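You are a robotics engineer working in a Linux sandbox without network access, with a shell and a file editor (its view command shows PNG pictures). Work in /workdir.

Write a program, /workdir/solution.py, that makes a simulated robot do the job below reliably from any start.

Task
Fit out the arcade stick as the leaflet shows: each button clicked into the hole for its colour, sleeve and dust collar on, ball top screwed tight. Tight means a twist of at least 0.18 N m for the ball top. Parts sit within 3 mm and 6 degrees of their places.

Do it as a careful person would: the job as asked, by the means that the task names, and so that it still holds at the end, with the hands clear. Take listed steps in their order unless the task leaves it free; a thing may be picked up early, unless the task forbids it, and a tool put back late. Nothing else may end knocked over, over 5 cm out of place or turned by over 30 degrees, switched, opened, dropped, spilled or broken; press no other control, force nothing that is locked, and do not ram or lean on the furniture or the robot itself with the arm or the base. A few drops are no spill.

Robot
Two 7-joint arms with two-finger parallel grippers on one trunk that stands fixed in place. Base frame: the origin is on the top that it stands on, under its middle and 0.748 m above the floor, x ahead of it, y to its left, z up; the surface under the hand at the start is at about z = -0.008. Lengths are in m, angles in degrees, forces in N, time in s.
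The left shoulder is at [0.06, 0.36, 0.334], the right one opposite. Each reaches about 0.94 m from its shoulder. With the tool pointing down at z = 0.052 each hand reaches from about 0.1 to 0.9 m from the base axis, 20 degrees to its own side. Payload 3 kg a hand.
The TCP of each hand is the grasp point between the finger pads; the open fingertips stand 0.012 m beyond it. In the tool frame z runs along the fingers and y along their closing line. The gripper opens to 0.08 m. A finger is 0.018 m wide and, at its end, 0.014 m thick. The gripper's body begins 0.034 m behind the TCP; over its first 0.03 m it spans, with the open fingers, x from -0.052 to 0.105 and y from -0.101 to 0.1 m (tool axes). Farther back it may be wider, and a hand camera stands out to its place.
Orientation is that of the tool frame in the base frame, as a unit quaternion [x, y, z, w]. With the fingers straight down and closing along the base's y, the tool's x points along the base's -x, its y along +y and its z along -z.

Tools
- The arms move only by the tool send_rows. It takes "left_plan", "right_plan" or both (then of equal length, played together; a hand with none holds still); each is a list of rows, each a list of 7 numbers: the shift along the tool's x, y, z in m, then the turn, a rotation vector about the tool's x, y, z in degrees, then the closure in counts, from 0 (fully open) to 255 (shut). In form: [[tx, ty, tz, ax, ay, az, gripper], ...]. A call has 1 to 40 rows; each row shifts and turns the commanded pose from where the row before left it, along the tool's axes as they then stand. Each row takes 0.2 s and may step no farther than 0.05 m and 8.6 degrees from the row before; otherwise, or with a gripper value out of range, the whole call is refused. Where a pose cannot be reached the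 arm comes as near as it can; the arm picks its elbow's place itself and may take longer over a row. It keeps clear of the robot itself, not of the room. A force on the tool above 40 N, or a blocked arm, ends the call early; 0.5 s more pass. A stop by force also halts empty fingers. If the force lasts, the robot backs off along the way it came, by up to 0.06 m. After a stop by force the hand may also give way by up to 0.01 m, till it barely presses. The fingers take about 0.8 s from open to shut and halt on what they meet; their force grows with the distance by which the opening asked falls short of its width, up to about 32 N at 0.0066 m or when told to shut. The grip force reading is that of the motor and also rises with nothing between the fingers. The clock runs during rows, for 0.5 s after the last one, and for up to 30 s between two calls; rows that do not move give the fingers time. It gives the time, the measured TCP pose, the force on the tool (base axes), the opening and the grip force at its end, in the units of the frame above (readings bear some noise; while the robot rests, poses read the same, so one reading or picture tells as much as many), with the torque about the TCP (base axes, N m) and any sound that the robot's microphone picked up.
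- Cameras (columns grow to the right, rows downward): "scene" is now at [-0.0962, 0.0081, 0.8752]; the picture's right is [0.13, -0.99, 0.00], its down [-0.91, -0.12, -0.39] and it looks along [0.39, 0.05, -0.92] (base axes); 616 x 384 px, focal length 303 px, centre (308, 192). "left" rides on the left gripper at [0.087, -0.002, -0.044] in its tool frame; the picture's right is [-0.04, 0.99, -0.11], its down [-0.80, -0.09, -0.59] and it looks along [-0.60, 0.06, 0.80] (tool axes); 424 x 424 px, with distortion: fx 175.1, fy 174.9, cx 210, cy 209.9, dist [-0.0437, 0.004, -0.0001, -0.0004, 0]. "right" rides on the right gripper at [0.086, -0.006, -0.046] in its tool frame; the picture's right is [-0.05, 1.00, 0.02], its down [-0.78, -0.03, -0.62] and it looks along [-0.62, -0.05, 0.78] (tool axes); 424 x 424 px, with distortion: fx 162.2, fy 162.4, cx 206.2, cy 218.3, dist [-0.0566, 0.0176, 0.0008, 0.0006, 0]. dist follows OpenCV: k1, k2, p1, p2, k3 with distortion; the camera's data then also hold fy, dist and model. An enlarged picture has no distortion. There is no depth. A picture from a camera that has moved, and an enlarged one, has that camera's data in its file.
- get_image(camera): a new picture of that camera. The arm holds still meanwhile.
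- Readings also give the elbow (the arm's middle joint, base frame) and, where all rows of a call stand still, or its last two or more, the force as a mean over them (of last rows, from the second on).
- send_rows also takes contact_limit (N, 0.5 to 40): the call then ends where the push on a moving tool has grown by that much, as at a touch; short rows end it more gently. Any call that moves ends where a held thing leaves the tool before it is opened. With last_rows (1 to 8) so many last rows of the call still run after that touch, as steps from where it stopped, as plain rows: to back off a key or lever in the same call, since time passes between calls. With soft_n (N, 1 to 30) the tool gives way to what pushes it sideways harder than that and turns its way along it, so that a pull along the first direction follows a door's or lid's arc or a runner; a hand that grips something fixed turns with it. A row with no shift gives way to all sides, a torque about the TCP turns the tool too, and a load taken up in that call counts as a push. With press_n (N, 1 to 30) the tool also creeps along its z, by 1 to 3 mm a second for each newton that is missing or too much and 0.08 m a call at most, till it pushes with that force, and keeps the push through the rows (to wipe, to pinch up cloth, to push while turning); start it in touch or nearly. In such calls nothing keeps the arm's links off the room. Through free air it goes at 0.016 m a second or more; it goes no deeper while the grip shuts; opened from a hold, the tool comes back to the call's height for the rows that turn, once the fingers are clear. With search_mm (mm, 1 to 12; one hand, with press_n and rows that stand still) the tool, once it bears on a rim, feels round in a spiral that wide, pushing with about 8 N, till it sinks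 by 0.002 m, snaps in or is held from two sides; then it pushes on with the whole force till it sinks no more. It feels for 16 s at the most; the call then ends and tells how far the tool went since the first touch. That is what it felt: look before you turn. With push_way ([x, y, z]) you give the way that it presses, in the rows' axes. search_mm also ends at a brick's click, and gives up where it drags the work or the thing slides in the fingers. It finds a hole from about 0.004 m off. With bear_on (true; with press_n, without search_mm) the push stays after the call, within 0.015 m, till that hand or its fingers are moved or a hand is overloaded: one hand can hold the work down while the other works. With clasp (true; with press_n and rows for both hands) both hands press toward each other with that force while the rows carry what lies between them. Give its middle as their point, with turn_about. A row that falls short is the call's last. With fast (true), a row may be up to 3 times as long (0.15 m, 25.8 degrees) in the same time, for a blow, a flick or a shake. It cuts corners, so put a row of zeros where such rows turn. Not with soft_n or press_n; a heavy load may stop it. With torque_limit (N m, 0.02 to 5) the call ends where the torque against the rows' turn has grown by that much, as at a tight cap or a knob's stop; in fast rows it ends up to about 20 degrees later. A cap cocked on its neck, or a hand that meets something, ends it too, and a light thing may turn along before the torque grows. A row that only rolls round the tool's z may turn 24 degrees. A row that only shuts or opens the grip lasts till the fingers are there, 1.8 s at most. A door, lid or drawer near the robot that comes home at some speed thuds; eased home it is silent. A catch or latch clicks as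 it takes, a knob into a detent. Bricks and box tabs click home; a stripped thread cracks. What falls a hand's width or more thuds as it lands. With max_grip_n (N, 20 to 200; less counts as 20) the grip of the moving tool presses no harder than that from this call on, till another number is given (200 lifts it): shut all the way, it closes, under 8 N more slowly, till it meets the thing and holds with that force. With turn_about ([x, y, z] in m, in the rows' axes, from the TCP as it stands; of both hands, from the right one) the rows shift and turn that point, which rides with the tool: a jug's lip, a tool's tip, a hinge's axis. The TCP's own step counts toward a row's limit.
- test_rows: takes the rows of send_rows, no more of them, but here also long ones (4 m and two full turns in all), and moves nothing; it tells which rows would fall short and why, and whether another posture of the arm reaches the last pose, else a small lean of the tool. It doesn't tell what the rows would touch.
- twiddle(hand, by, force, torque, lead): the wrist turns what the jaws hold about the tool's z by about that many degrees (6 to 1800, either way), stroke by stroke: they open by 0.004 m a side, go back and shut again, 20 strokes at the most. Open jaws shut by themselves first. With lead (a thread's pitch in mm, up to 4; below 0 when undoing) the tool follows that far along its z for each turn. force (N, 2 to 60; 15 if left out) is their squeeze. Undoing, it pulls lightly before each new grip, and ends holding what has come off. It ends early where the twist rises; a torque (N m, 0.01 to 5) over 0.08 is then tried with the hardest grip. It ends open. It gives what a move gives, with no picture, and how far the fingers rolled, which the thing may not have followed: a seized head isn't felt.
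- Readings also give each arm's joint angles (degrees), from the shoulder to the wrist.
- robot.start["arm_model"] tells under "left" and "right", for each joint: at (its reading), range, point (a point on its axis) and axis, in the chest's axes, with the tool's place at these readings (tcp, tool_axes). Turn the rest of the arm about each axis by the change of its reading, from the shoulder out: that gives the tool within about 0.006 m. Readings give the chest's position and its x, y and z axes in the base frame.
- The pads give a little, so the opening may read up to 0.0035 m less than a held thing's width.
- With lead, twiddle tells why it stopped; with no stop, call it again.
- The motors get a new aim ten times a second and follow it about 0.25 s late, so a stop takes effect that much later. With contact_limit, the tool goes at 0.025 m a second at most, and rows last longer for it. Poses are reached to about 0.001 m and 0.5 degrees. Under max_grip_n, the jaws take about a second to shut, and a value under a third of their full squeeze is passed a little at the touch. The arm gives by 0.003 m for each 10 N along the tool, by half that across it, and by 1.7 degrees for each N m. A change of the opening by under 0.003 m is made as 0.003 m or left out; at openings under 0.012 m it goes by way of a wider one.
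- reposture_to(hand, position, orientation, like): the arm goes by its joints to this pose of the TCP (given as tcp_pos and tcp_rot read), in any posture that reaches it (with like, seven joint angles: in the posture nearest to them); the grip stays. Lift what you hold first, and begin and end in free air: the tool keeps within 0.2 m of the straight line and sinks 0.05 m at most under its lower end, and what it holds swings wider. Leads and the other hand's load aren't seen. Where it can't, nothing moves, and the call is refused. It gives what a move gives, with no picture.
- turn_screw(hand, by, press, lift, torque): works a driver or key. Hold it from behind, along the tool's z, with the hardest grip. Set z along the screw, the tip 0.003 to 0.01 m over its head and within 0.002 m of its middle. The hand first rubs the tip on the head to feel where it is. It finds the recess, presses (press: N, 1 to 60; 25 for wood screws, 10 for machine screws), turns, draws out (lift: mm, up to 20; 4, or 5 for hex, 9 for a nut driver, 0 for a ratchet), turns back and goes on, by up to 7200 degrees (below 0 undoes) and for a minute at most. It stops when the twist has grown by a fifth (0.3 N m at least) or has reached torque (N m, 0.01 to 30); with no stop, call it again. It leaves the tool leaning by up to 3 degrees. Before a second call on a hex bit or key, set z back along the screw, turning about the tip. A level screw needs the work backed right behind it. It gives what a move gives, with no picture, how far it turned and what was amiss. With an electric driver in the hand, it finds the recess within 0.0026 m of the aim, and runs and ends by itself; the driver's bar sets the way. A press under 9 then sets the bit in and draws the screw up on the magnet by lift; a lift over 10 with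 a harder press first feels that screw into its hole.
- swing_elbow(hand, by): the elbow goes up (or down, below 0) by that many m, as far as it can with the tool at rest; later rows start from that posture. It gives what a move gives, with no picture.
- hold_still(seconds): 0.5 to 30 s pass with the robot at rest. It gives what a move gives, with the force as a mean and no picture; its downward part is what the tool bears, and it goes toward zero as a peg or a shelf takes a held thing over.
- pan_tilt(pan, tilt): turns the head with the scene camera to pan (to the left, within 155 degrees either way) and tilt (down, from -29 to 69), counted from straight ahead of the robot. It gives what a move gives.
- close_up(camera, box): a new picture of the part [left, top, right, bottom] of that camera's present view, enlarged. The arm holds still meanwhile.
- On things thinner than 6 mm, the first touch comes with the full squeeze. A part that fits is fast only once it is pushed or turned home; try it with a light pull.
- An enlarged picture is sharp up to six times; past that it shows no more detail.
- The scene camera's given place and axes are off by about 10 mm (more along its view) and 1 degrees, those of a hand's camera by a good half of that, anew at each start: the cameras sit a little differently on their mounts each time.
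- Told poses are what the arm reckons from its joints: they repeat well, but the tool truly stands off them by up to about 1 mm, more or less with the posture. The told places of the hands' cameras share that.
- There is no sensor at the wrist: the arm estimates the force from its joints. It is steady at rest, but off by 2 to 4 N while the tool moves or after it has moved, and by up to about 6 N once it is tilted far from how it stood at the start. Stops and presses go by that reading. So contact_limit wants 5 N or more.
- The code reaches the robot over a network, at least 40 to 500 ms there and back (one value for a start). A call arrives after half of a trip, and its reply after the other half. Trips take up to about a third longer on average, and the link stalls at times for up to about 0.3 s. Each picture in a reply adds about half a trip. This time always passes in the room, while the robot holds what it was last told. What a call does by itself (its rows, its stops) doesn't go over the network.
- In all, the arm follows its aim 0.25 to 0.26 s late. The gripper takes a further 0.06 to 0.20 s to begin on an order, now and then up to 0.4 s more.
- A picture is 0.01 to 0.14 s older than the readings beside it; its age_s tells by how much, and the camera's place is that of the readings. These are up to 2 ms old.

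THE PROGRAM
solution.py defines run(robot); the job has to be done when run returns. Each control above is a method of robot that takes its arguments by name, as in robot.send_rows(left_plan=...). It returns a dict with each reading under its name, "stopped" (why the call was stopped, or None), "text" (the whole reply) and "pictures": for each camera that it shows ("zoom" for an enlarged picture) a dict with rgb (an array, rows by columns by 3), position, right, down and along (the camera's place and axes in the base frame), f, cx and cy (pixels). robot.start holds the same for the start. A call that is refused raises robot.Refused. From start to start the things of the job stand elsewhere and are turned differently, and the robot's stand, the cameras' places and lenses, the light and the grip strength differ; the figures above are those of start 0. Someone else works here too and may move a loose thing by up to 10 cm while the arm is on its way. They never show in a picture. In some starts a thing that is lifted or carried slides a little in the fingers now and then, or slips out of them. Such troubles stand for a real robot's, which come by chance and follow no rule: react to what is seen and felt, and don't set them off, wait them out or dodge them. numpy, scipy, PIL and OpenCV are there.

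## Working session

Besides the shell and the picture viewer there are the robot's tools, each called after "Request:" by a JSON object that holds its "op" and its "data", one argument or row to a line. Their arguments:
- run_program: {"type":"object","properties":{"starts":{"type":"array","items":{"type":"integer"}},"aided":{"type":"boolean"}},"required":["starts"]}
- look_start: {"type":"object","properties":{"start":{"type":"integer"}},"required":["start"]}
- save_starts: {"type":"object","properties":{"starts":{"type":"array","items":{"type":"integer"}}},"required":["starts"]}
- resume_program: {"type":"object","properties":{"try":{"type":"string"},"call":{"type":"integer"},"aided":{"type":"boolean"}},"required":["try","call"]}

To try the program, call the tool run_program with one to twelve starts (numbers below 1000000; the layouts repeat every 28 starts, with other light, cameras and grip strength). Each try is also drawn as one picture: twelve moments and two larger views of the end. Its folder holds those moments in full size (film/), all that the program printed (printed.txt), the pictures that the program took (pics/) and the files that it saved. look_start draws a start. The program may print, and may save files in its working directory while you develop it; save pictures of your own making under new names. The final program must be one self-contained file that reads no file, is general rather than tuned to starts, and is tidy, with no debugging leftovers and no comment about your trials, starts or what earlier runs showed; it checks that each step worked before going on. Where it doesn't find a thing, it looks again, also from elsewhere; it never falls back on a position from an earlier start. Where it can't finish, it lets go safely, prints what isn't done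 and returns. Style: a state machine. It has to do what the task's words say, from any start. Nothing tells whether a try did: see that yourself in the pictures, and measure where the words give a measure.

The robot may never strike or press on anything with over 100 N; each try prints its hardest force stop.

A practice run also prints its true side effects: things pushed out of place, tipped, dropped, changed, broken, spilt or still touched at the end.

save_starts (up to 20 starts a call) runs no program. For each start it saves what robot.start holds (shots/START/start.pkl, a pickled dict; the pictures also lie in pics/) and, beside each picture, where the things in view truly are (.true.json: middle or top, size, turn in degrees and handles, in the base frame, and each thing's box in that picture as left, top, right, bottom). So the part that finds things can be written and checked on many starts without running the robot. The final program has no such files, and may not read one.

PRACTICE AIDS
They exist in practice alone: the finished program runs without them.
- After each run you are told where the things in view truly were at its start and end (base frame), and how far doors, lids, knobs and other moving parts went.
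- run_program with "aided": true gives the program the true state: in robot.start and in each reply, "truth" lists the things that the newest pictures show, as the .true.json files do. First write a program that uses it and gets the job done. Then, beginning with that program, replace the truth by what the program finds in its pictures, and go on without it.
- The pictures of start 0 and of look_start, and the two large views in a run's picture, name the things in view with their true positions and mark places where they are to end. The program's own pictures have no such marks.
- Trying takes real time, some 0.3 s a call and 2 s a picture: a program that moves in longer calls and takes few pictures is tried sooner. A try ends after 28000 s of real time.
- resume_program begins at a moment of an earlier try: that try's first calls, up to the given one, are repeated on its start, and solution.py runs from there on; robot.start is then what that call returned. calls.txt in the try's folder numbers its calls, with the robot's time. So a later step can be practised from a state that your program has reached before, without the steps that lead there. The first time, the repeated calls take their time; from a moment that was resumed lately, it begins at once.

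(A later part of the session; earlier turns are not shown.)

```bash
cd /workdir/dev && cat src/60_room.py src/70_plan.py
```

```text
# ---------------------------------------------------------------- the room

SELF_DISTANCE = 0.01
BEHIND = -0.05


def box(low, high, origin=np.zeros(3), axes=np.eye(3), corner=0.0, pad=0.0):
    """A solid between two corners in a frame, its upright edges rounded and its faces padded."""
    low, high = np.array(low, float), np.array(high, float)
    return np.concatenate([origin + axes @ (low + high) / 2, axes.ravel(), (high - low) / 2, [corner, pad]])


def post(foot, radius, height, axes=np.eye(3), pad=0.0):
    return box((-radius, -radius, 0), (radius, radius, height), foot, axes, radius, pad)


def bulk(part, pad=0.0):
    return post(part.foot, part.radius, part.height, part.axes, pad)


def distances(points, solids):
    """Signed distances (..., solids) from points to solids."""
    solids = np.array(solids, np.float32)
    axes, half, corner = solids[:, 3:12].reshape(-1, 3, 3), solids[:, 12:15], solids[:, 15]
    flat = np.reshape(points, (-1, 3)).astype(np.float32)
    x, y, z = (np.abs(flat @ axes[..., i].T - dot(solids[:, :3], axes[..., i])) - half[:, i] for i in range(3))

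    def beyond(a, b):
        return np.sqrt(np.maximum(a, 0) ** 2 + np.maximum(b, 0) ** 2) + np.minimum(np.maximum(a, b), 0)

    gaps = beyond(beyond(x + corner, y + corner) - corner, z) - solids[:, 16]
    return gaps.reshape(*np.shape(points)[:-1], len(solids))


def trunk(shoulders, guarded):
    """The robot's mast and the pedestals of its arms; guarded adds the distance that the robot keeps from these."""
    solids = [post(-0.02 * UP, 0.055, 0.07), post(0.05 * UP, 0.042, 0.03),
              box((-0.04, -0.025, 0.08), (0.071, 0.025, 0.1), corner=0.008), post(0.1 * UP, 0.022, 0.9, spin([0, 1, 0], -0.22))]
    for shoulder in shoulders:
        foot = shoulder * (1, 1, 0)
        solids += [box((-0.104, -0.102, -0.02), (0.104, 0.102, -0.002), foot),
                   box((-0.155, -0.092, -0.02), (0.075, 0.092, 0.02), foot, corner=0.045, pad=0.011 * guarded),
                   box((-0.14, -0.072, 0), (0.07, 0.072, 0.1), foot, corner=0.065, pad=0.022 * guarded),
                   post(foot, 0.058, 0.2, pad=0.014 * guarded)]
    return solids


class Room:
    """What is known of the things round the robot; doubt is how far their places may be off."""

    def __init__(self, shoulders):
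        self.trunks = {guarded: trunk(shoulders, guarded) for guarded in (False, True)}
        self.case = self.card = self.corner = self.other_mat = None
        self.parts = []
        self.on_shaft = []
        self.wanted = Counter()
        self.ball_axes = np.eye(3)
        self.doubt = 0.03

    @property
    def table(self):
        return self.case.position[2] - self.case.scale * CASE_HEIGHT

    def support(self, point):
        return self.case.position[2] if self.case.covers(point) else self.table

    def foreign(self, point):
        """Whether a point lies behind the mast or well within the other job's mat."""
        if self.other_mat is None or point[0] < BEHIND:
            return point[0] < BEHIND
        return cv2.pointPolygonTest(self.other_mat.astype(np.float32), point[:2].tolist(), True) > 0.015

    def seat(self, kind, hole=None):
        """A part as it is to end."""
        if hole is None:
            foot = SHAFT + UP * (SHAFT_SHOULDER if KINDS[kind][0] is BALL else 0)
        else:
            foot = HOLES[hole] - BUTTON_BODY * UP
        return Part(kind, self.case.scale, self.case.place(foot + UP * KINDS[kind][0].height / 2))

    def furniture(self, guarded=False):
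        """The trunk, the walls, the sill, the leaflet and the other job, which gets the more room the farther in."""
        (foot, axes, width), (corner, square) = self.card, self.corner
        solids = [box((-2, 0, -1), (1, 1, 2), corner, square, pad=0.012 + self.doubt),
                  box((0, -2, -1), (1, 0, 2), corner, square, pad=self.doubt),
                  box((-0.055, -2, 0.06), (1, 0, 2), corner, square, pad=self.doubt),
                  box((0, -width / 2, -0.02), (0.12, width / 2, CARD_HEIGHT * width), foot, axes, pad=0.006 + self.doubt)]
        if self.other_mat is not None:
            mat = square @ [*(self.other_mat @ square[:2, :2]).max(0), self.table]
            solids += [box((-0.3, -1, -0.1), (0, -inset, height), mat, square)
                       for inset, height in ((0.025, 0.005), (0.09, 0.025), (0.16, 0.1))]
            solids.append(box((-0.04, -1, -0.1), (0.3, -0.14, 0.3), mat, square, pad=self.doubt))
        return self.trunks[guarded] + solids

    def case_solid(self):
        case, half = self.case, self.case.scale * CASE_HALF
        return box((*-half, -0.1), (*half, 0), case.position, case.axes, case.scale * CASE_CORNER, self.doubt)

    def work(self, without=None):
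        """The top, the case with what is on it, and the loose parts."""
        case, k, pad = self.case, self.case.scale, self.doubt
        solids = [box((-2, -2, -1), (2, 2, self.table), pad=pad), self.case_solid(),
                  post(case.place(SHAFT), k * SHAFT_RADIUS, k * SHAFT_HEIGHT, pad=pad)]
        for hole in case.fitted:
            solids += [post(case.place(HOLES[hole]), k * radius, k * (height - BUTTON_BODY))
                       for radius, height in BUTTON.rings[[4, 7]]]
        parts = self.parts + [self.seat(kind) for kind in self.on_shaft]
        return solids + [bulk(part, 0.002 + pad) for part in parts if part is not without]

    def in_sight(self, eye, points, more=()):
        """Whether neither the furniture nor more solids stand between an eye and the points."""
        shares = np.linspace(0, 1, 48)[:-1] ** 2 * 0.85
        along = points[..., None, :] + (eye - points)[..., None, :] * shares[:, None]
        return distances(along, [*self.furniture(), *more]).min((-1, -2)) > 0
# ---------------------------------------------------------------- planning

Stance = namedtuple("Stance", "cost arm opening pitch rotation low high joints")
RETREATS = [(0, 0, 0.04), (0, 0, 0.12), (0, 0, 0.22), (0.08, 0, 0.04), (0.2, 0, 0.12)]
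LEAST_GAP = 0.0015
LEVERS = np.array([0.7, 0.7, 0.5, 0.5, 0.25, 0.25, 0.12])


def stance_cost(stance):
    return stance.cost


class Planner:
    """Clear poses and ways for one arm among the solids of the room, as they stand now."""

    def __init__(self, arm, room, opening, without=None):
        self.arm, self.chain, self.room, self.opening = arm, arm.chain, room, opening
        other = next(other for other in arm.rig.arms if other is not arm)
        self.solids = room.furniture(guarded=True) + room.work(without) + other.solids(other.parking())
        self.hand = hand_spheres(opening)
        self.loaded = self.hand
        if arm.held:
            self.loaded = np.vstack([self.hand, [*arm.held.position, np.hypot(arm.held.radius, arm.held.height / 2)]])

    def hand_gaps(self, spheres, position, rotation):
        """Gaps (..., solids) between the hand and each solid."""
        centres = position[..., None, :] + spheres[:, :3] @ rotation.swapaxes(-1, -2)
        return (distances(centres, self.solids) - spheres[:, 3:]).min(-2)

    def arm_gaps(self, joints):
        """Gaps of the links to each solid, of wrist and hand to the own upper arm, and to refused postures."""
        position, rotation, centres = self.chain.forward(joints)
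        link, radius = self.chain.ball_link, self.chain.ball_radius
        to_room = (distances(centres[:, link > 1], self.solids) - radius[link > 1, None]).min(1)
        palm = position[:, None] + np.array([(0, -0.07, -0.065), (0, 0.07, -0.065), (0.075, 0, -0.068)]) @ rotation.swapaxes(1, 2)
        outer, reach = np.hstack([centres[:, link > 3], palm]), np.r_[radius[link > 3], [0.04] * 3]
        to_self = norm(outer[:, :, None] - centres[:, None, link < 3]) - reach[:, None] - radius[link < 3]
        to_refused = np.radians(np.abs(joints[:, None] - self.arm.refused)) @ LEVERS - 0.08
        return np.column_stack([to_room, to_self.min((1, 2)), to_refused])

    def strain(self, joints):
        """Cost of postures for nearness to joint ends and solids; infinite where too near."""
        margin, gap = self.chain.margin(joints), self.arm_gaps(joints).min(1)
        cost = 2 * np.exp(-margin / 12).sum(1) + 4 * np.exp(-gap / 0.02) + np.maximum(joints[:, 3] - 155, 0) / 5
        cost += 0.4 * norm(joints[:, [2, 4]] / 90) ** 2 + 8 * np.exp(-self.chain.dexterity(joints) / 0.02)
        return np.where((margin.min(1) > 3) & (gap > 0.008), cost, np.inf)

    def stance(self, pitch, rotation, low, highs, cost=0.0):
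        """The best posture for going straight from one of highs to low and back, or None."""
        if self.hand_gaps(self.hand, low, rotation).min() < LEAST_GAP or self.arm.fell_short(low, rotation):
            return None
        ways = [(high, self.hand_gaps(self.hand, np.linspace(low, high, 7), rotation).min(0)) for high in highs]
        ways = [(high, gaps) for high, gaps in ways if gaps.min() >= LEAST_GAP]
        lower = self.chain.postures(low, rotation, 6.0) if ways else []
        strain = self.strain(lower) if len(lower) else np.empty(0)
        best = [index for index in np.argsort(strain)[:8] if np.isfinite(strain[index])]
        found = []
        for high, gaps in ways if best else []:
            upper, miss = self.chain.follow(lower[best], high, rotation, 3)
            total = (strain[best] + self.strain(upper)) / 2 + (np.abs(upper - lower[best]).max(1) / 30) ** 4
            total += np.abs(upper - self.arm.joints) @ LEVERS / 300 + np.where(miss < 0.001, 0, np.inf)
            total += cost + 3 * np.exp(-gaps / 0.006).sum()
            if np.isfinite(total.min()):
                found.append(Stance(total.min(), self.arm, self.opening, pitch, rotation, low, high, upper[total.argmin()]))
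        return min(found, key=stance_cost, default=None)

    def gaps(self, joints):
        """All gaps (postures, ...) of the arm, the hand and what it holds."""
        return np.hstack([self.arm_gaps(joints), self.hand_gaps(self.loaded, *self.chain.forward(joints)[:2])])

    def is_clear(self, joints):
        """Whether a run of postures keeps its distance from each thing, or at least what its ends have."""
        gaps = self.gaps(joints)
        return np.all(gaps > np.minimum(0.012, gaps[[0, -1]].min(0) - 0.003))

    def slide(self, joints, poses):
        """The postures along straight moves through poses, or None if the way isn't clear."""
        run = [joints]
        for position, rotation in poses:
            start, axes, _ = self.chain.forward(run[-1])
            turn = Rotation.from_matrix(axes.T @ rotation).as_rotvec()
            for share in np.linspace(0, 1, 2 + int(max(norm(position - start) / 0.012, norm(turn) / 0.1)))[1:]:
                joints, miss = self.chain.follow(run[-1], start + share * (position - start),
                                                 axes @ Rotation.from_rotvec(share * turn).as_matrix(), 1)
                if miss > 0.001 or self.chain.margin(joints).min() < 3 or np.abs(joints - run[-1]).max() > 10:
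                    return None
                run.append(joints)
        run = np.array(run)
        return run if np.isfinite(self.strain(run[-1:])) and self.is_clear(run) else None

    def free_turn(self, joints, pivot, most):
        """How many of so many degrees the hand can turn, clockwise about the upright line through a pivot."""
        run, angles = [joints], np.linspace(0, most, 2 + int(abs(most) / 6))
        position, rotation, _ = self.chain.forward(joints)
        for turn in spin(UP, -np.radians(angles[1:])):
            run.append(self.chain.follow(run[-1], pivot + turn @ (position - pivot), turn @ rotation, 1)[0])
        run = np.array(run)
        gap = np.hstack([self.arm_gaps(run), self.hand_gaps(self.hand, *self.chain.forward(run)[:2])]).min(1)
        margin, dexterity = self.chain.margin(run).min(1), self.chain.dexterity(run)
        free = (gap > min(0.01, gap[0] - 0.001)) & (margin > min(8, margin[0] - 1)) & (dexterity > min(0.04, 0.85 * dexterity[0]))
        free[1:] &= np.abs(np.diff(run, axis=0)).max(1) < 12
        return angles[np.cumprod(free).sum() - 1]

    def route(self, start, goal):
        """Postures that lead clear from start to goal, each a short way from the one before."""
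        def between(a, b, step):
            return np.linspace(a, b, 2 + int(np.radians(np.abs(b - a)) @ LEVERS / step))

        nodes = [start, goal, self.arm.parking()]
        for joints, retreat in itertools.product((start, goal), RETREATS):
            position, rotation, _ = self.chain.forward(joints)
            nodes.append(self.chain.follow(joints, position + retreat, rotation)[0])
        dice = np.random.default_rng(0)
        mixes = dice.dirichlet(np.full(len(nodes), 0.25), 300) @ nodes
        extra = np.concatenate([nodes[2:] + self.arm.visited, mixes + dice.normal(size=mixes.shape) * dice.uniform(0, 30, (300, 1))])
        extra = extra[self.chain.margin(extra).min(1) > 5]
        gaps = self.gaps(np.concatenate([nodes[:2], extra]))
        roomy = np.all(gaps[2:] > np.minimum(0.025, gaps[:2].min(0) + 0.005), axis=1)
        nodes = np.concatenate([nodes[:2], extra[roomy]])
        lengths = norm((nodes[:, None] - nodes) * LEVERS) + 10
        checked = set()
        for _ in range(300):
            _, previous = dijkstra(lengths, indices=1, return_predecessors=True)
            way = [0]
            while way[-1] > 1 or way[-1] == 0:
                way.append(previous[way[-1]])
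            if way[-1] != 1:
                break
            for a, b in zip(way, way[1:]):
                if (a, b) not in checked and not self.is_clear(between(nodes[a], nodes[b], 0.02)):
                    lengths[a, b] = lengths[b, a] = np.inf
                    lengths[max(a, b)] *= 1.1 if max(a, b) > 1 else 1
                    break
                checked.add((a, b))
            else:
                return [joints for a, b in zip(way, way[1:]) for joints in between(nodes[a], nodes[b], 1.0)[1:]]
        raise Refusal("no clear way was found for the arm")

    def viewpoint(self, point, yaw, pitch, distance, slant):
        """A posture, as near as can be to the one asked, from which the hand camera sees a point.

        slant is the angle between the fingers and the line of sight.
        """
        screens, patch = [self.room.case_solid()], point + np.vstack([circle(0.02, 6), 0 * UP])
        patch = patch[distances(patch, self.room.furniture() + screens).min(1) > 0.004]
        changes = itertools.product(range(-150, 181, 30), (0, -15, 15, -30, -45), (0, 0.06, 0.14, 0.26, 0.4))
        for turn, lean, back in sorted(changes, key=lambda c: abs(c[0]) / 60 + abs(c[1]) / 10 + c[2] / 0.05):
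            rotation = tool_down(yaw + turn, pitch + lean)
            eye = point - rotation @ spin([0, 1, 0], -np.radians(slant)) @ UP * (distance + back)
            position = eye - rotation @ self.arm.eye
            if self.hand_gaps(self.hand, position, rotation).min() > 0.015 and self.room.in_sight(eye, patch, screens).all():
                stance = self.stance(0, rotation, position, [position])
                if stance and stance.cost < 5:
                    return stance.joints
        return None
```

```bash
cd /workdir/dev && cat src/75_grips.py src/20_kinematics.py; cat sm.sh lg.sh stl.py build.sh
```

```text
# ---------------------------------------------------------------- ways to take and to place

CARRY_HEIGHT = 0.055
STROKE = 160
UPRIGHT = 3
PLATE_SPOTS = [(-0.048, -0.022, 0), (-0.048, 0.022, 0)]
PITCH_TIERS = [(0,), (-10, 10), (-20, 20), (-15, 15, -25, 30), (40, -30)]
CRAMPED_TIERS = np.array_split(sorted(range(-39, 64, 3), key=abs), 4)
RIGHTING_PITCHES = (62, 58, 54, 50, 45, 35, 20, 0, -15, -25, -30, -35)


def lowest_tip(rotation):
    """The lowest edge of the fingertips, from the TCP."""
    lean = rotation[2, 0]
    return rotation @ (-np.sign(lean) * FINGER_HALF_WIDTH * (abs(lean) > 0.05), 0, FINGERTIP)


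def upright_pitch(held):
    """The pitch of the hand at which a held part stands upright."""
    return np.degrees(np.arctan2(held.axis[0], -held.axis[2]))


def grip_point(part, rotation, room, grip=0):
    """Where the TCP goes to take a part; one that is to be turned over is taken with the very tips."""
    rise, back = part.scale * part.shape.grips[grip] - part.height / 2, 0.003 * grip * np.array([1, 1, 0])
    if part.shape is BALL and part.tilt > UPRIGHT:
        rise, back = -0.001, 0.004 + 0.002 * grip
    elif part.tilt > 30:
        rise, back = min(rise, 0.0065) if part.tilt < 135 else 0.003 - part.height / 2, 0.004 + 0.002 * grip
    point = part.position + part.axis * rise - back * rotation[:, 2]
    floor = room.support(part.position) + (0.0045 if part.shape is COLLAR else 0.0025)
    return np.array([*point[:2], max(point[2], floor - lowest_tip(rotation)[2])])


def release_point(held, seat, rotation, room):
    """Where the TCP is when a held part is as far into its seat as the fingers can take it."""
    point = seat.position - rotation @ held.position
    if held.shape is BALL:
        return point + UP * held.scale * THREAD_LENGTH
    floor = room.case.position[2] + (0.0058 if held.shape is BUTTON else 0.003)
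    return np.array([*point[:2], max(point[2] + 0.001, floor - lowest_tip(rotation)[2])])


def entry_height(seat, room):
    """The height at which a part's foot first meets its seat."""
    return room.case.position[2] + (0 if seat.shape is BUTTON else seat.scale * SHAFT_HEIGHT)


def approach_opening(part):
    width = part.scale * part.shape.width if part.tilt < 135 else 2 * part.radius
    return width + 0.014


def release_opening(part):
    return part.scale * part.shape.width + 0.007


def stances(planner, pitches, aim, hover, yaws=range(0, 360, 15), watched=None, slants=(0,)):
    """Stances at aim(rotation), the best first; the camera should see the watched point from above them.

    slants are the ways up that may be tried: how far the hand draws back along its fingers as it rises.
    """
    found, room = [], planner.room
    for pitch, yaw in itertools.product(pitches, yaws):
        rotation = tool_down(yaw, pitch)
        low = aim(rotation)
        highs = [np.array([*(low - slant * rotation[:, 2])[:2], max(hover, low[2] + 0.025)]) for slant in slants]
        stance = planner.stance(pitch, rotation, low, highs, (pitch / 20) ** 2)
        if stance and watched is not None:
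            seen = room.in_sight(stance.high + rotation @ planner.arm.eye, watched + circle(0.012, 6), [room.case_solid()])
            stance = stance._replace(cost=stance.cost + 6 * (1 - seen.mean()) + 20 * (not seen.any()))
        found += [stance] if stance else []
    return sorted(found, key=stance_cost)


def taking_stances(arm, room, part, pitch, cramped):
    """Stances at a loose part; in a cramped place the jaws open less and may take it higher up."""
    planner = Planner(arm, room, approach_opening(part) - 0.007 * cramped, without=part)
    heading = np.degrees(np.arctan2(part.axis[1], part.axis[0]))
    yaws = (heading, heading + 180) if UPRIGHT < part.tilt < 170 else range(0, 360, 5 if cramped else 15)
    watched = np.array([*part.position[:2], room.support(part.position) + 0.007])
    return [stance._replace(cost=stance.cost + grip ** 2)
            for grip in range(len(part.shape.grips) if cramped else 1)
            for stance in stances(planner, [pitch], lambda rotation: grip_point(part, rotation, room, grip),
                                  room.case.position[2] + CARRY_HEIGHT, yaws, watched, (0.12, 0.06, 0) if cramped else (0,))]


def seating_stances(arm, room, held, seat):
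    planner = Planner(arm, room, release_opening(held))
    pitch = upright_pitch(held)
    hover = entry_height(seat, room) + 0.028 - (tool_down(0, pitch) @ held.foot)[2]
    return stances(planner, [pitch], lambda rotation: release_point(held, seat, rotation, room), hover, range(0, 360, 10))


def turning_stances(arm, room, ball):
    """Stances round the ball top on its thread; those cost more that allow only short strokes."""
    planner, found = Planner(arm, room, release_opening(ball) + 0.002), []
    for pitches in PITCH_TIERS:
        for stance in stances(planner, pitches, lambda _: ball.position + 0.001 * UP, ball.position[2] + 0.05, range(0, 360, 30))[:8]:
            joints, _ = arm.chain.follow(stance.joints, stance.low, stance.rotation)
            stroke = sum(abs(planner.free_turn(joints, ball.position, way * STROKE / 2)) for way in (-1, 1))
            found.append(stance._replace(cost=stance.cost + 2 * STROKE / (stroke + 1)))
        if any(stance.cost < 8 for stance in found):
            break
    return found


def as_held(part, stance):
    return part.moved(-stance.low @ stance.rotation, stance.rotation.T)


def plan_fetch(arms, room, part, seat, cramped=False):
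    """Stances to take a part from, the best first, and whether it can go from them straight to its seat."""
    direct, indirect = [], []
    for pitches in CRAMPED_TIERS if cramped else PITCH_TIERS if part.tilt < 30 else [RIGHTING_PITCHES]:
        for arm, pitch in itertools.product(arms, pitches):
            takes = taking_stances(arm, room, part, pitch, cramped)
            if part.tilt > UPRIGHT:
                indirect += [take._replace(cost=0.1 * take.cost + righting_left(as_held(part, take))) for take in takes]
            elif takes:
                seats = seating_stances(arm, room, as_held(part, takes[0]), seat)
                direct += [take._replace(cost=take.cost + seats[0].cost) for take in takes if seats]
                indirect += takes
        if any(stance.cost < 8 for stance in direct) or cramped and indirect:
            break
    if not indirect and not cramped:
        return plan_fetch(arms, room, part, seat, True)
    return sorted(direct or indirect, key=stance_cost), bool(direct)


def parts_in_the_way(arms, room, part, seat):
    """The loose parts that keep the hand from a part."""
    bare = copy.copy(room)
    bare.parts = [part]
    for take in plan_fetch(arms, bare, part, seat)[0][:1]:
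        spheres = hand_spheres(take.opening)
        centres = take.low + spheres[:, :3] @ take.rotation.T
        return [other for other in room.parts
                if other is not part and np.min(distances(centres, [bulk(other)]) - spheres[:, 3:]) < 0.006]
    return []


def righting_left(held):
    """By how many degrees the hand's easy pitches fall short of standing a held part up."""
    return max(0.0, abs(wrap(upright_pitch(held) - 12)) - 25)


def free_spots(room):
    """Places on the top with room all round them; first the roomy ones that both arms reach well."""
    x, y = np.meshgrid(np.arange(0.14, 0.6, 0.04), np.arange(-0.3, 0.6, 0.04))
    spots = np.stack([x.ravel(), y.ravel(), np.full(x.size, room.table)], 1)
    to_furniture = distances(spots, room.furniture(guarded=True)).min(1)
    gaps = np.minimum(distances(spots, room.work()[1:]).min(1), to_furniture)
    order = np.argsort(norm(spots - (0.38, 0.04, 0)) - 5 * np.minimum(gaps, 0.1) - 2 * np.minimum(to_furniture, 0.15))
    return spots[order][gaps[order] > 0.04]
# ---------------------------------------------------------------- kinematics


def turn_between(axis, a, b):
    """Angle in radians about the axis that takes a towards b."""
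    return np.arctan2(dot(np.cross(a, b), axis), dot(a, b) - dot(a, axis) * dot(b, axis))


def two_turns(first, second, a, b, sign):
    """Angles (s, t) with spin(first, s) spin(second, t) a = b, for square axes; NaN if none."""
    p, q = dot(b, first), dot(a, second)
    with np.errstate(invalid="ignore"):
        r = sign * np.sqrt(dot(a, a) - p * p - q * q)
    mid = p[..., None] * first + q[..., None] * second + r[..., None] * np.cross(first, second)
    return turn_between(first, mid, b), turn_between(second, a, mid)


class Chain:
    """Joint geometry of one arm, with spheres that cover its links."""

    def __init__(self, start, hand):
        model = start["arm_model"][hand]
        chest, axes = np.array(start["chest position"]), np.array(start["chest axes"])
        self.at = np.array(model["at"])
        self.limits = np.array(model["range"])
        self.points = chest + np.array(model["point"]) @ axes
        self.axes = unit(np.array(model["axis"]) @ axes)
        self.tcp = chest + np.array(model["tcp"]) @ axes
        self.tool = Rotation.from_matrix((np.array(model["tool_axes"]) @ axes).T).as_matrix()
        self.shoulder = self.points[1]
        self.side = np.sign(self.shoulder[1])

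        top, elbow, wrist, flange = self.points[[2, 3, 5, 6]]
        upper = unit(top - self.shoulder)
        fore = self.axes[4] * np.sign(self.axes[4] @ (wrist - elbow))
        strut, down = -self.side * self.axes[5], self.tool[:, 2]
        balls = [(1, self.shoulder + s * self.axes[1], 0.062) for s in (-0.075, 0.075)]
        balls += [(2, self.shoulder + s * upper, 0.064) for s in (0.1, 0.17, 0.24)]
        balls += [(3, elbow + s * self.axes[3], 0.06) for s in (-0.06, 0.0, 0.06)]
        balls += [(3, wrist - s * fore, 0.062) for s in (0.32, 0.26, 0.2)]
        balls += [(4, wrist - s * fore + 0.08 * strut, 0.042) for s in (0.16, 0.11, 0.06)]
        balls += [(4, wrist + 0.07 * strut, 0.062), (5, wrist, 0.056)]
        balls += [(5, flange - s * down, r) for s, r in ((0.15, 0.052), (0.11, 0.052), (0.07, 0.047), (0.035, 0.047))]
        self.ball_link = np.array([b[0] for b in balls])
        self.ball_centre = np.array([b[1] for b in balls])
        self.ball_radius = np.array([b[2] for b in balls])

    def links(self, q):
        """Rigid motions (R, t) of the seven links for joint angles q (..., 7)."""
        angles = np.radians(np.asarray(q) - self.at)
        R, t, turns, shifts = np.eye(3), np.zeros(3), [], []
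        for i in range(7):
            joint = spin(self.axes[i], angles[..., i])
            t = t + apply(R, self.points[i] - apply(joint, self.points[i]))
            R = R @ joint
            turns.append(R)
            shifts.append(t)
        return np.stack(turns, -3), np.stack(shifts, -2)

    def forward(self, q):
        """TCP, tool axes and the centres of the link spheres."""
        R, t = self.links(q)
        balls = apply(R[..., self.ball_link, :, :], self.ball_centre) + t[..., self.ball_link, :]
        return apply(R[..., 6, :, :], self.tcp) + t[..., 6, :], R[..., 6, :, :] @ self.tool, balls

    def margin(self, q):
        """Degrees left to the nearest end of each joint."""
        return np.minimum(q - self.limits[:, 0], self.limits[:, 1] - q)

    def postures(self, position, rotation, step=4.0):
        """All postures that reach a pose, sampled along the last joint."""
        a, s, elbow, wrist = self.axes, self.shoulder, self.points[3], self.points[5]
        last = np.radians(np.arange(*self.limits[6], step) - self.at[6])
        turn = rotation @ self.tool.T
        R = turn @ spin(a[6], -last)
        flange = position + turn @ (self.points[6] - self.tcp)
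        reach = flange + apply(R, wrist - self.points[6]) - s
        u, v = wrist - elbow, s - elbow
        with np.errstate(invalid="ignore"):
            bend = np.arccos((u @ u + v @ v - dot(reach, reach)) / (2 * norm(u) * norm(v)))
        q4 = turn_between(a[3], u, v) - bend
        to_shoulder = elbow + apply(spin(a[3], -q4), v) - wrist
        found = []
        for wrist_sign, shoulder_sign in itertools.product((1, -1), repeat=2):
            q5, q6 = two_turns(a[4], a[5], -apply(R.swapaxes(-1, -2), reach), to_shoulder, wrist_sign)
            S = R @ spin(a[5], -q6) @ spin(a[4], -q5) @ spin(a[3], -q4)
            q1, q2 = two_turns(a[0], a[1], np.broadcast_to(a[2], reach.shape), apply(S, a[2]), shoulder_sign)
            q3 = turn_between(a[2], a[3], apply(spin(a[1], -q2) @ spin(a[0], -q1) @ S, a[3]))
            found.append(np.stack([q1, q2, q3, q4, q5, q6, last], -1))
        middle = self.limits.mean(1)
        q = middle + wrap(np.degrees(np.concatenate(found)) + self.at - middle)
        return q[np.all(self.margin(q) > 3, axis=1)]

    def jacobian(self, q):
        """How each joint shifts and turns the tool (..., 7, 6), with the tool's pose."""
        R, t = self.links(q)
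        axes, points = apply(R, self.axes), apply(R, self.points) + t
        tcp = apply(R[..., 6, :, :], self.tcp) + t[..., 6, :]
        return np.concatenate([np.cross(axes, tcp[..., None, :] - points), axes], -1), tcp, R[..., 6, :, :] @ self.tool

    def dexterity(self, q):
        """How far the tool moves for a radian of the joints, the way that it moves least."""
        return np.linalg.svd(self.jacobian(q)[0] * np.repeat([1, 0.3], 3), compute_uv=False)[..., -1]

    def follow(self, q, position, rotation, steps=6):
        """Posture that least joint motion leads to from q (..., 7), and the distance left."""
        q = np.array(q, float)
        for share in [1 / n for n in range(steps, 0, -1)] + [1, 1]:
            J, tcp, axes = self.jacobian(q)
            miss = Rotation.from_matrix(rotation @ axes.swapaxes(-1, -2)).as_rotvec()
            error = np.concatenate([position - tcp, miss], -1)
            gain = np.linalg.solve(J.swapaxes(-1, -2) @ J + 1e-5 * np.eye(6), error[..., None])
            q = q + share * np.degrees(J @ gain)[..., 0]
        return q, norm(position - self.forward(q)[0])

#!/bin/bash
# sm.sh run [from to]: short story of a run (only the step's own kind)
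python3 - "$@" <<'P'
import sys,glob,re
f=glob.glob(f'/workdir/runs/{sys.argv[1]}/log.txt')[0]; a,b=map(int,(sys.argv[2:4] or (0,9999)))
L=[l for l in open(f,errors='ignore') if l.startswith('[')]; last=None
kinds=[re.search(r"kind='([^']*)'",l) for l in L]; nxt=None; K=[]
for l,k in zip(L[::-1],kinds[::-1]):
    m=k or re.search(r'fitted: (.*)',l); nxt=m[1].strip() if m else nxt; K.append(nxt)
for l,k in zip(L,K[::-1]):
    n=int(l[1:l.index(']')])
    if not a<=n<=b: continue
    if 'PRINT' in l or 'TRUTH' in l or 'stance' in l or (k and 'found '+k in l) or '-> set_down' in l or 'REFUSED' in l:
        l=re.sub(r' +',' ',l.strip()); l=re.sub(r"Step\(kind='|', hole=|\(right hand\)|\(left hand\)| button|; the commanded.*|STATE |PRINT |stopped in |reposture_to.*|the force on the tool |\(the read.*","",l); l=re.sub(r'(\d\d)\.\d?(?!\d)',r'\1',l)
        if 'REFUSED' in l and last=='R': continue
        last='R' if 'REFUSED' in l else ''; print(l[:130])
P
#!/bin/bash
# lg.sh run from to
f=$(ls -d /workdir/runs/$1*/log.txt | head -1)
awk -v a=$2 -v b=$3 '{n=substr($1,2)+0} n>=a && n<=b' $f | sed -e "s/\[\"\(left\|right\) joints allow[^]]*\]\"//; s/, 'stops so far[^']*'//; s/\['stops so far[^']*'\]//; s/the force on the tool //; s/(the readings are from after the stop)//; s/; the commanded.*one//; s/  */ /g" | cut -c1-${4:-190}
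from lib import *
import lib,io
class Un(pickle.Unpickler):
    def persistent_load(s,n): return vars(lib).get(n)
def state(run,call=None):
    fs=sorted(glob.glob(f'/workdir/runs/{run}/state_*.pkl'),key=lambda f:int(f.split('_')[-1][:-4]))
    f=[x for x in fs if call is None or int(x.split('_')[-1][:-4])<=call]
    j=Un(open(f[0] if call is None else f[-1],'rb')).load()[0]; r=j.room
    r.trunks=Room([a.chain.shoulder for a in j.arms]).trunks
    if not hasattr(r,'corner'): R=spin(UP,r.wall[1]); r.corner=r.wall[0]+.38*R[:,0],R; r.ball_axes=np.eye(3)
    return j
@functools.cache
def picmap(run):
    C=[int(l.split()[0]) for l in open(f'/workdir/runs/{run}/calls.txt') if 'close_up' in l or 'get_image' in l]
    P=sorted([f[:-4] for f in glob.glob(f'/workdir/runs/{run}/pics/*.png') if not f.split('/')[-1].startswith('000')],key=lambda f:int(f.split('/')[-1].split('_')[0]))
    for r in [int(l[1:l.index(']')]) for l in open(f'/workdir/runs/{run}/log.txt',errors='ignore') if '. REFUSED' in l]: C=[c+(c>=r) for c in C]
    return dict(zip(C,P))
def getview(run,call,j=None):
    j=j or state(run,call); M=picmap(run); p=pic(M[call])
    if p['rgb'].shape[1]>500: return View(stitch([pic(M[c]) for c in range(call-8,call+1)]),j.rig.scene_fix)
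    side=[l for l in open(f'/workdir/runs/{run}/log.txt',errors='ignore') if ('. send' in l or '. repo' in l) and int(l[1:l.index(']')])<call][-1].split()[3]
    return View(p,j.arms[side=='r'].fix)
import re
def getfingers(run,call,j,v):
    if v.size[0]>500: return ()
    l=[l for l in open(f'/workdir/runs/{run}/log.txt',errors='ignore') if ('. send' in l or '. repo' in l) and int(l[1:l.index(']')])<call][-1]
    a=j.arms[l.split()[3]=='r']; K=('right','down','along'); R=np.stack([v.picture[k] for k in K],1)@np.stack([a.mount[k] for k in K])
    j.rig.readings=dict(j.rig.readings,**{a.name+'_tcp_rot':Rotation.from_matrix(R).as_quat(),a.name+'_tcp_pos':v.picture['position']-R@a.eye,a.name+'_opening':float(l.split(' op ')[1].split()[0])})
    return a.fingers()
def sightings(run,least=5):
    for l in open(f'/workdir/runs/{run}/log.txt',errors='ignore'):
        m=re.match(r'\[(\d+)\] +found (.*?) \[(.*?)\] tilt (\S+) s (\S+) err \[(.*?)\] truetilt (\d+)',l)
        if m and int(m[7])>=least:
            p,e=(np.array(m[i].split(),float)/1e3 for i in(3,6))
            if norm(e)<.015: yield int(m[1]),m[2],p-e,int(m[7])
        if l.startswith('[') and int(l[1:l.index(']')])>3000: break
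def crop(v,P,label,body=None,hiders=(),r=.03,n=280):
    u=v.project(P); s=r/v.pixel_size(P); k=n/2/s; A=np.array([[k,0,n/2-u[0]*k],[0,k,n/2-u[1]*k]])
    im=cv2.warpAffine((255*(v.picture['rgb']/255.)**.6).astype(np.uint8),A,(n,n),flags=cv2.INTER_CUBIC); cv2.putText(im,label,(3,14),0,.5,(255,255,0))
    for Q,N,look in outline(v,body,hiders)[0] if body else []:
        for q in v.project(Q): cv2.circle(im,tuple(np.round((A@[*q,1])*16).astype(int).tolist()),12,(0,255,255),-1,cv2.LINE_AA,4)
    return im
#!/bin/bash
# build.sh [debug|extra files...] : cat src/*.py (+ extras) into solution.py
cd /workdir/dev
python - "$@" <<'P'
import glob,sys
s='\n\n\n'.join(open(f).read().strip('\n') for f in sorted(glob.glob('src/*.py')))+'\n'
for x in sys.argv[1:]: s+=open('debug.py' if x=='debug' else x).read()
compile(s,'solution.py','exec');open('../solution.py','w').write(s);print(s.count('\n'),'lines')
P
```

```bash
cd /workdir/dev && cat src/65_arm.py; cat src/30_view.py; cat ed.py lib.py
```

```text
# ---------------------------------------------------------------- the robot

FULL_OPENING = 0.08
FINGERTIP = 0.012
FINGER_HALF_WIDTH = 0.009


class Setback(Exception):
    """A step didn't go as planned."""


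class Refusal(Setback):
    """The robot wouldn't do a call, and nothing has moved."""


def fill(low, high, radius):
    """Spheres (x, y, z, radius) that fill a box."""
    lines = [np.linspace(a + radius, b - radius, int((b - a - 2 * radius) / (1.6 * radius) + 1.99))
             for a, b in zip(low, high)]
    return np.array([(*centre, radius) for centre in itertools.product(*lines)])


PALM = np.concatenate([fill((-0.021, -0.103, -0.0535), (0.021, 0.103, -0.0335), 0.01),
                       fill((-0.023, -0.104, -0.108), (0.023, 0.104, -0.038), 0.023),
                       fill((-0.033, -0.095, -0.155), (0.033, 0.095, -0.089), 0.033),
                       fill((-0.033, -0.05, -0.12), (0.033, 0.05, -0.054), 0.033),
                       fill((-0.054, -0.022, -0.054), (-0.044, 0.022, -0.044), 0.005),
                       fill((-0.055, -0.023, -0.085), (-0.027, 0.023, -0.044), 0.014)])
HAND_CAMERA = np.array([(0.092, 0, -0.066, 0.023), (0.062, 0, -0.081, 0.011), (0.043, 0, -0.088, 0.011)])
FINGER = np.concatenate([fill((-0.009, 0, -0.008), (0.009, 0.014, FINGERTIP), 0.004),
                         fill((-0.011, 0.003, -0.04), (0.011, 0.028, -0.008), 0.011)])


def hand_spheres(opening):
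    """Spheres that cover the gripper and its camera, in the tool frame."""
    finger = FINGER + (0, opening / 2, 0, 0)
    return np.concatenate([PALM, HAND_CAMERA, finger, finger * (1, -1, 1, 1)])


class Rig:
    """The robot with its latest readings and its scene camera."""

    def __init__(self, robot):
        self.robot, self.readings = robot, robot.start
        self.arms = [Arm(self, "left"), Arm(self, "right")]
        self.scene_fix = np.zeros(6)
        self.heard_snap = False

    def act(self, tool, **arguments):
        try:
            self.readings = getattr(self.robot, tool)(**arguments)
        except self.robot.Refused as refusal:
            raise Refusal(f"{tool} was refused: {refusal}") from None
        self.heard_snap |= any(line.startswith("heard") and "snap" in line for line in self.readings["text"].splitlines())
        return self.readings

    def close_up(self, camera, low, high):
        return self.robot.close_up(camera=camera, box=[float(v) for v in (*low, *high)])["pictures"]["zoom"]

    def overview(self, camera, fix, tiles=3):
        """A sharp view of the work area."""
        whole = View(self.robot.get_image(camera=camera)["pictures"][camera])
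        (near, right), (far, left) = WORK_AREA
        corners = whole.project(np.array([(near, 0, 0), (0.1, left, 0), (0.1, right, 0), (far + 0.1, 0, 0)]))
        low, high = np.maximum(corners.min(0), 1), np.minimum(corners.max(0), whole.size - 1)
        size = whole.size * min(0.98, np.max((high - low) / whole.size))
        low = np.clip((low + high - size) / 2, 2, whole.size - size - 2)
        cells = [low + size * cell / tiles for cell in itertools.product(range(tiles), repeat=2)]
        return View(stitch([self.close_up(camera, cell - 1, cell + size / tiles + 1) for cell in cells]), fix)


class Arm:
    """One arm with its gripper and camera.

    aim is the pose that it was last told; held is the part in its fingers, in the tool frame.
    """

    def __init__(self, rig, name):
        self.rig, self.name = rig, name
        self.chain = Chain(rig.readings, name)
        self.lens = rig.readings["pictures"][name]
        self.mount = {key: self.lens[key] @ self.rotation for key in ("right", "down", "along")}
        self.eye = (self.lens["position"] - self.position) @ self.rotation
        self.fix = np.zeros(6)
        self.aim = self.position, self.rotation
        self.asked_opening = FULL_OPENING
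        self.held = None
        self.refused = np.empty((0, 7))
        self.out_of_reach = []
        self.visited = []

    def reading(self, what):
        return np.array(self.rig.readings[f"{self.name}_{what}"])

    @property
    def position(self):
        return self.reading("tcp_pos")

    @property
    def rotation(self):
        return Rotation.from_quat(self.reading("tcp_rot")).as_matrix()

    @property
    def joints(self):
        return self.reading("joint angles")

    @property
    def opening(self):
        return float(self.reading("opening"))

    def carried(self):
        return self.held.moved(self.position, self.rotation)

    def hold(self, part):
        self.held = part.moved(-self.position @ self.rotation, self.rotation.T)

    def camera_at(self, position, rotation):
        told = {key: rotation @ axis for key, axis in self.mount.items()}
        return View(dict(self.lens, position=position + rotation @ self.eye, **told), self.fix)

    def look(self, point, radius):
        """A close-up from the hand camera of what lies within a radius of a point."""
        whole = self.camera_at(self.position, self.rotation)
        pixels = whole.project(point + radius * np.concatenate([circle(1), [UP / 2, -UP / 2]]))
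        low, high = np.clip([pixels.min(0), pixels.max(0)], 0, whole.size)
        size = whole.size * np.clip(np.max((high - low) / whole.size), 1 / 6, 0.95)
        low = np.clip((low + high - size) / 2, 1, whole.size - size - 1)
        return View(self.rig.close_up(self.name, low, low + size), self.fix)

    def fingers(self):
        """Corners of the blocks of the gripper that the hand camera can't see through."""
        gap, blocks = self.opening / 2, [((-0.03, 0.03), (-0.102, 0.102), (-0.04, -0.034))]
        for side in (-1, 1):
            blocks += [((-0.009, 0.009), (side * gap, side * (gap + 0.014)), (-0.007, FINGERTIP)),
                       ((-0.01, 0.01), (side * (gap + 0.009), side * (gap + 0.026)), (-0.034, -0.007))]
        return [self.position + np.array(list(itertools.product(*block))) @ self.rotation.T for block in blocks]

    def solids(self, joints):
        """The arm in a posture, as an obstacle."""
        position, rotation, centres = self.chain.forward(joints)
        links = [post(centre, 0, 0, pad=radius + SELF_DISTANCE) for centre, radius in zip(centres, self.chain.ball_radius)]
        links.append(post(self.chain.shoulder - 0.15 * UP, 0.058, 0.18, pad=SELF_DISTANCE))
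        return links + [box((-0.055, -0.105, -0.1), (0.11, 0.105, 0.015), position, rotation, pad=SELF_DISTANCE)]

    def line(self, position, rotation, step):
        """Poses on a straight way from the present aim."""
        start, axes = self.aim
        turn = np.zeros(3) if rotation is None else Rotation.from_matrix(axes.T @ rotation).as_rotvec()
        count = int(np.clip(np.ceil(max(norm(position - start) / step, np.degrees(norm(turn)) / 6)), 1, 40))
        return [(start + share * (position - start), axes @ Rotation.from_rotvec(share * turn).as_matrix())
                for share in np.linspace(0, 1, count + 1)[1:]]

    def arc(self, pivot, degrees, step, sink=0.0):
        """Poses of a clockwise turn about the upright line through a pivot."""
        start, axes = self.aim
        shares = np.linspace(0, 1, 2 + int(abs(degrees) / step))[1:]
        return [(pivot + turn @ (start - pivot) - share * sink * UP, turn @ axes)
                for share, turn in zip(shares, spin(UP, -np.radians(degrees) * shares))]

    def plan(self, poses):
        """The rows that lead from the present aim through poses; the robot takes shifts to 0.1 mm."""
        (start, axes), rows = self.aim, []
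        for position, rotation in poses:
            shift = np.round((position - start) @ axes, 4)
            turn = Rotation.from_matrix(axes.T @ rotation).as_rotvec(degrees=True)
            rows.append([*shift.tolist(), *turn.tolist(), float(255 * (1 - self.asked_opening / FULL_OPENING))])
            start, axes = start + axes @ shift, rotation
        return {f"{self.name}_plan": rows}

    def play(self, poses, **options):
        """Goes through poses; returns why that was stopped, if it was."""
        stopped = self.rig.act("send_rows", **self.plan(poses), **options)["stopped"]
        self.aim = (self.position, self.rotation) if stopped or "press_n" in options else poses[-1]
        return stopped

    def can_slide(self, position, rotation):
        """Whether the robot would go to a pose in a straight line."""
        return "fall short" not in self.rig.robot.test_rows(**self.plan(self.line(position, rotation, 0.02)))["text"]

    def can_reach(self, position, rotation):
        """Whether the robot has any posture for a pose."""
        if not self.fell_short(position, rotation):
            if "no clear posture" not in self.rig.robot.test_rows(**self.plan([(position, rotation)]))["text"]:
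                return True
            self.out_of_reach.append((position, rotation))
        return False

    def fell_short(self, position, rotation):
        """Whether a pose much like this one has proved out of reach."""
        return any(norm(position - place) < 0.0025 and angle_between(rotation, axes) < 6 for place, axes in self.out_of_reach)

    def move(self, position, rotation=None, step=0.02, **options):
        """Goes straight to a pose."""
        for _ in range(3):
            stopped = self.play(self.line(position, rotation, step), **options)
            if stopped:
                raise Setback(stopped)
            if norm(position - self.position) < 0.002:
                return
            self.aim = self.position, self.rotation
        raise Setback("the arm fell short of its aim")

    def rise(self, level):
        """Goes straight up to a level, also out of a touch."""
        for _ in range(3):
            goal = np.array([*self.aim[0][:2], max(level, self.position[2])])
            if not self.play(self.line(goal, None, 0.01)):
                return
        raise Setback("the hand can't be raised")

    def feel(self, position, step=0.0012):
        """Creeps towards a point; returns whether a touch stopped it."""
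        start, axes = self.aim
        stopped = self.play(self.line(position, None, step), contact_limit=6)
        if stopped and "as was asked" not in stopped:
            raise Setback(stopped)
        if stopped:
            way = unit(position - start)
            self.aim = start + way * dot(self.position - start, way), axes
        return bool(stopped)

    def set_opening(self, opening):
        self.asked_opening = min(opening, FULL_OPENING)
        self.play([self.aim] * 2)

    def reposture(self, joints):
        position, rotation, _ = self.chain.forward(joints)
        self.visited = self.visited[-11:] + [self.joints]
        stopped = self.rig.act("reposture_to", hand=self.name, position=position.tolist(), like=joints.tolist(),
                               orientation=Rotation.from_matrix(rotation).as_quat().tolist())["stopped"]
        arrived = not stopped and norm(position - self.position) < 0.002
        self.aim = (position, rotation) if arrived else (self.position, self.rotation)
        if stopped:
            raise Setback(stopped)

    def parking(self):
        """The posture in which the arm is high up and out of the scene camera's way, its elbow off the wall."""
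        postures = self.chain.postures(np.array([0.45, 0.28 * self.chain.side, 0.55]), FINGERS_DOWN, 1.0)
        elbows = self.chain.forward(postures)[2][:, self.chain.ball_link == 3][:, 1]
        return postures[np.argmin(norm(elbows - (0, 0.32 * self.chain.side, 0.7)) + np.abs(postures[:, 2]) / 5000)]
# ---------------------------------------------------------------- pictures


class View:
    """An undistorted picture with its camera; fix is a correction of the camera's mount."""

    def __init__(self, picture, fix=(0.0,) * 6):
        self.picture = picture
        self.f = picture["f"]
        self.centre = np.array([picture["cx"], picture["cy"]]) - 0.5
        self.size = np.array(picture["rgb"].shape[1::-1])
        told = np.stack([picture["right"], picture["down"], picture["along"]], 1)
        self.origin = picture["position"] + told @ fix[:3]
        self.axes = told @ Rotation.from_rotvec(fix[3:]).as_matrix()

    def smooth(self):
        return cv2.GaussianBlur(self.picture["rgb"].astype(np.float32), (0, 0), 0.7)

    def project(self, points):
        local = (points - self.origin) @ self.axes
        return self.centre + self.f * local[..., :2] / np.maximum(local[..., 2:], 1e-3)

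    def ray(self, pixels):
        flat = (np.asarray(pixels, float) - self.centre) / self.f
        return unit(np.concatenate([flat, np.ones_like(flat[..., :1])], -1) @ self.axes.T)

    def on_level(self, pixels, z):
        ray = self.ray(pixels)
        return self.origin + ray * (z - self.origin[2]) / np.minimum(ray[..., 2:], -1e-3)

    def pixel_size(self, points):
        return np.maximum((points - self.origin) @ self.axes[:, 2], 1e-3) / self.f

    def holds(self, pixels, border=1):
        return np.all((pixels >= border) & (pixels < self.size - 1 - border), axis=-1)


def stitch(tiles):
    """One picture from enlargements that were taken from one place."""
    f = tiles[0]["f"]
    corners = [(-np.array([t["cx"], t["cy"]]) * f / t["f"], f / t["f"]) for t in tiles]
    low = np.min([corner for corner, _ in corners], 0)
    high = np.max([c + s * np.array(t["rgb"].shape[1::-1]) for (c, s), t in zip(corners, tiles)], 0)
    width, height = (high - low).astype(int)
    rgb = np.full((height, width, 3), 128, np.uint8)
    for (corner, scale), tile in zip(corners, tiles):
        shift = corner - low + (scale - 1) / 2
        place = np.array([[scale, 0, shift[0]], [0, scale, shift[1]]])
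        inside = cv2.warpAffine(np.ones(tile["rgb"].shape[:2], np.uint8), place, (width, height)) > 0
        rgb[inside] = cv2.warpAffine(tile["rgb"], place, (width, height), borderMode=cv2.BORDER_REPLICATE)[inside]
    return dict(tiles[0], rgb=rgb, cx=-low[0], cy=-low[1])


def sample(image, pixels):
    """Bilinear values of an image at an array (rows, columns, 2) of pixels."""
    at = pixels.astype(np.float32)
    return cv2.remap(image, at[..., 0], at[..., 1], cv2.INTER_LINEAR, borderMode=cv2.BORDER_REPLICATE)
import re
class F:
    def __init__(s,n):
        import glob; s.p=glob.glob(f'/workdir/dev/src/{n}*.py')[0] if n[0].isdigit() else n; s.s=open(s.p).read()
    def __enter__(s): return s
    def __exit__(s,t,*a):
        if t is None: open(s.p,'w').write(s.s)
    def sub(s,a,b):
        assert s.s.count(a)==1,(s.s.count(a),a); s.s=s.s.replace(a,b)
    def method(s,name,new):
        a=s.s.index(f"    def {name}(self"); m=re.search(r"\n(    (def |# ---|@)|\n(def|class) |\Z)",s.s[a+10:]); b=a+10+m.start()
        s.s=s.s[:a]+new.strip('\n')+"\n"+s.s[b:] if new else s.s[:a]+s.s[b+1:]
    def func(s,name,new):
        a=s.s.index(f"def {name}(") if s.s.startswith(f"def {name}(") else s.s.index(f"\ndef {name}(")+1; m=re.search(r"\n\n\n|\n*\Z",s.s[a:]); b=a+m.start()
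        s.s=s.s[:a]+new.strip('\n')+s.s[b:] if new else s.s[:a]+s.s[b+3:]
import glob,os
for f in sorted(glob.glob('/workdir/dev/src/*.py')):
    exec(compile(open(f).read(),f,'exec'))
np.set_printoptions(precision=4,suppress=True,linewidth=200)
import pickle,sys,time
def load(s): return pickle.load(open(glob.glob(f'/workdir/runs/01[1-3]_start{s}/data.pkl')[0],'rb'))
def draw(view,body,hiders=(),mag=1,crop=None,im=None):
    if im is None: im=cv2.resize((255*(view.picture['rgb']/255.)**.6).astype(np.uint8),None,fx=mag,fy=mag,interpolation=cv2.INTER_CUBIC)
    for P,N,look in outline(view,body,hiders)[0]:
        for u in view.project(P): cv2.circle(im,tuple(np.round(((u+.5)*mag-.5)*16).astype(int).tolist()),12,(0,255,255),-1,cv2.LINE_AA,4)
    if crop:
        u=(view.project(body.position)+.5)*mag; im=cv2.getRectSubPix(im,(crop,crop),tuple(map(float,u)))
    return im
def mont(ims,n,f='/workdir/dev/t.png'):
    ims=list(ims);ims+=[ims[0]*0]*(-len(ims)%n)
    cv2.imwrite(f,np.vstack([np.hstack(ims[i:i+n]) for i in range(0,len(ims),n)])[:,:,::-1])
import json
def pic(path):
    j=json.load(open(path+'.json'));j={k:(np.array(v) if isinstance(v,list) else v) for k,v in j.items()};j['rgb']=cv2.imread(path+'.png')[:,:,::-1].copy();return j
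def mkroom(v):
    r=Room([np.array([.06,.36,.334]),np.array([.06,-.36,.334])]);r.case=find_case(Map(v,.045),{});top=Map(v,r.table)
    r.colours,r.card=find_leaflet(top);r.corner=find_corner(top,r.card);r.other_mat=find_other_mat(top);r.doubt=0;r.wanted=Counter({kind: 2 if shape is BUTTON else 1 for kind, (shape, _) in KINDS.items()});return r,top
STARTS=[*range(12),12,14,19,21,22,23]
```

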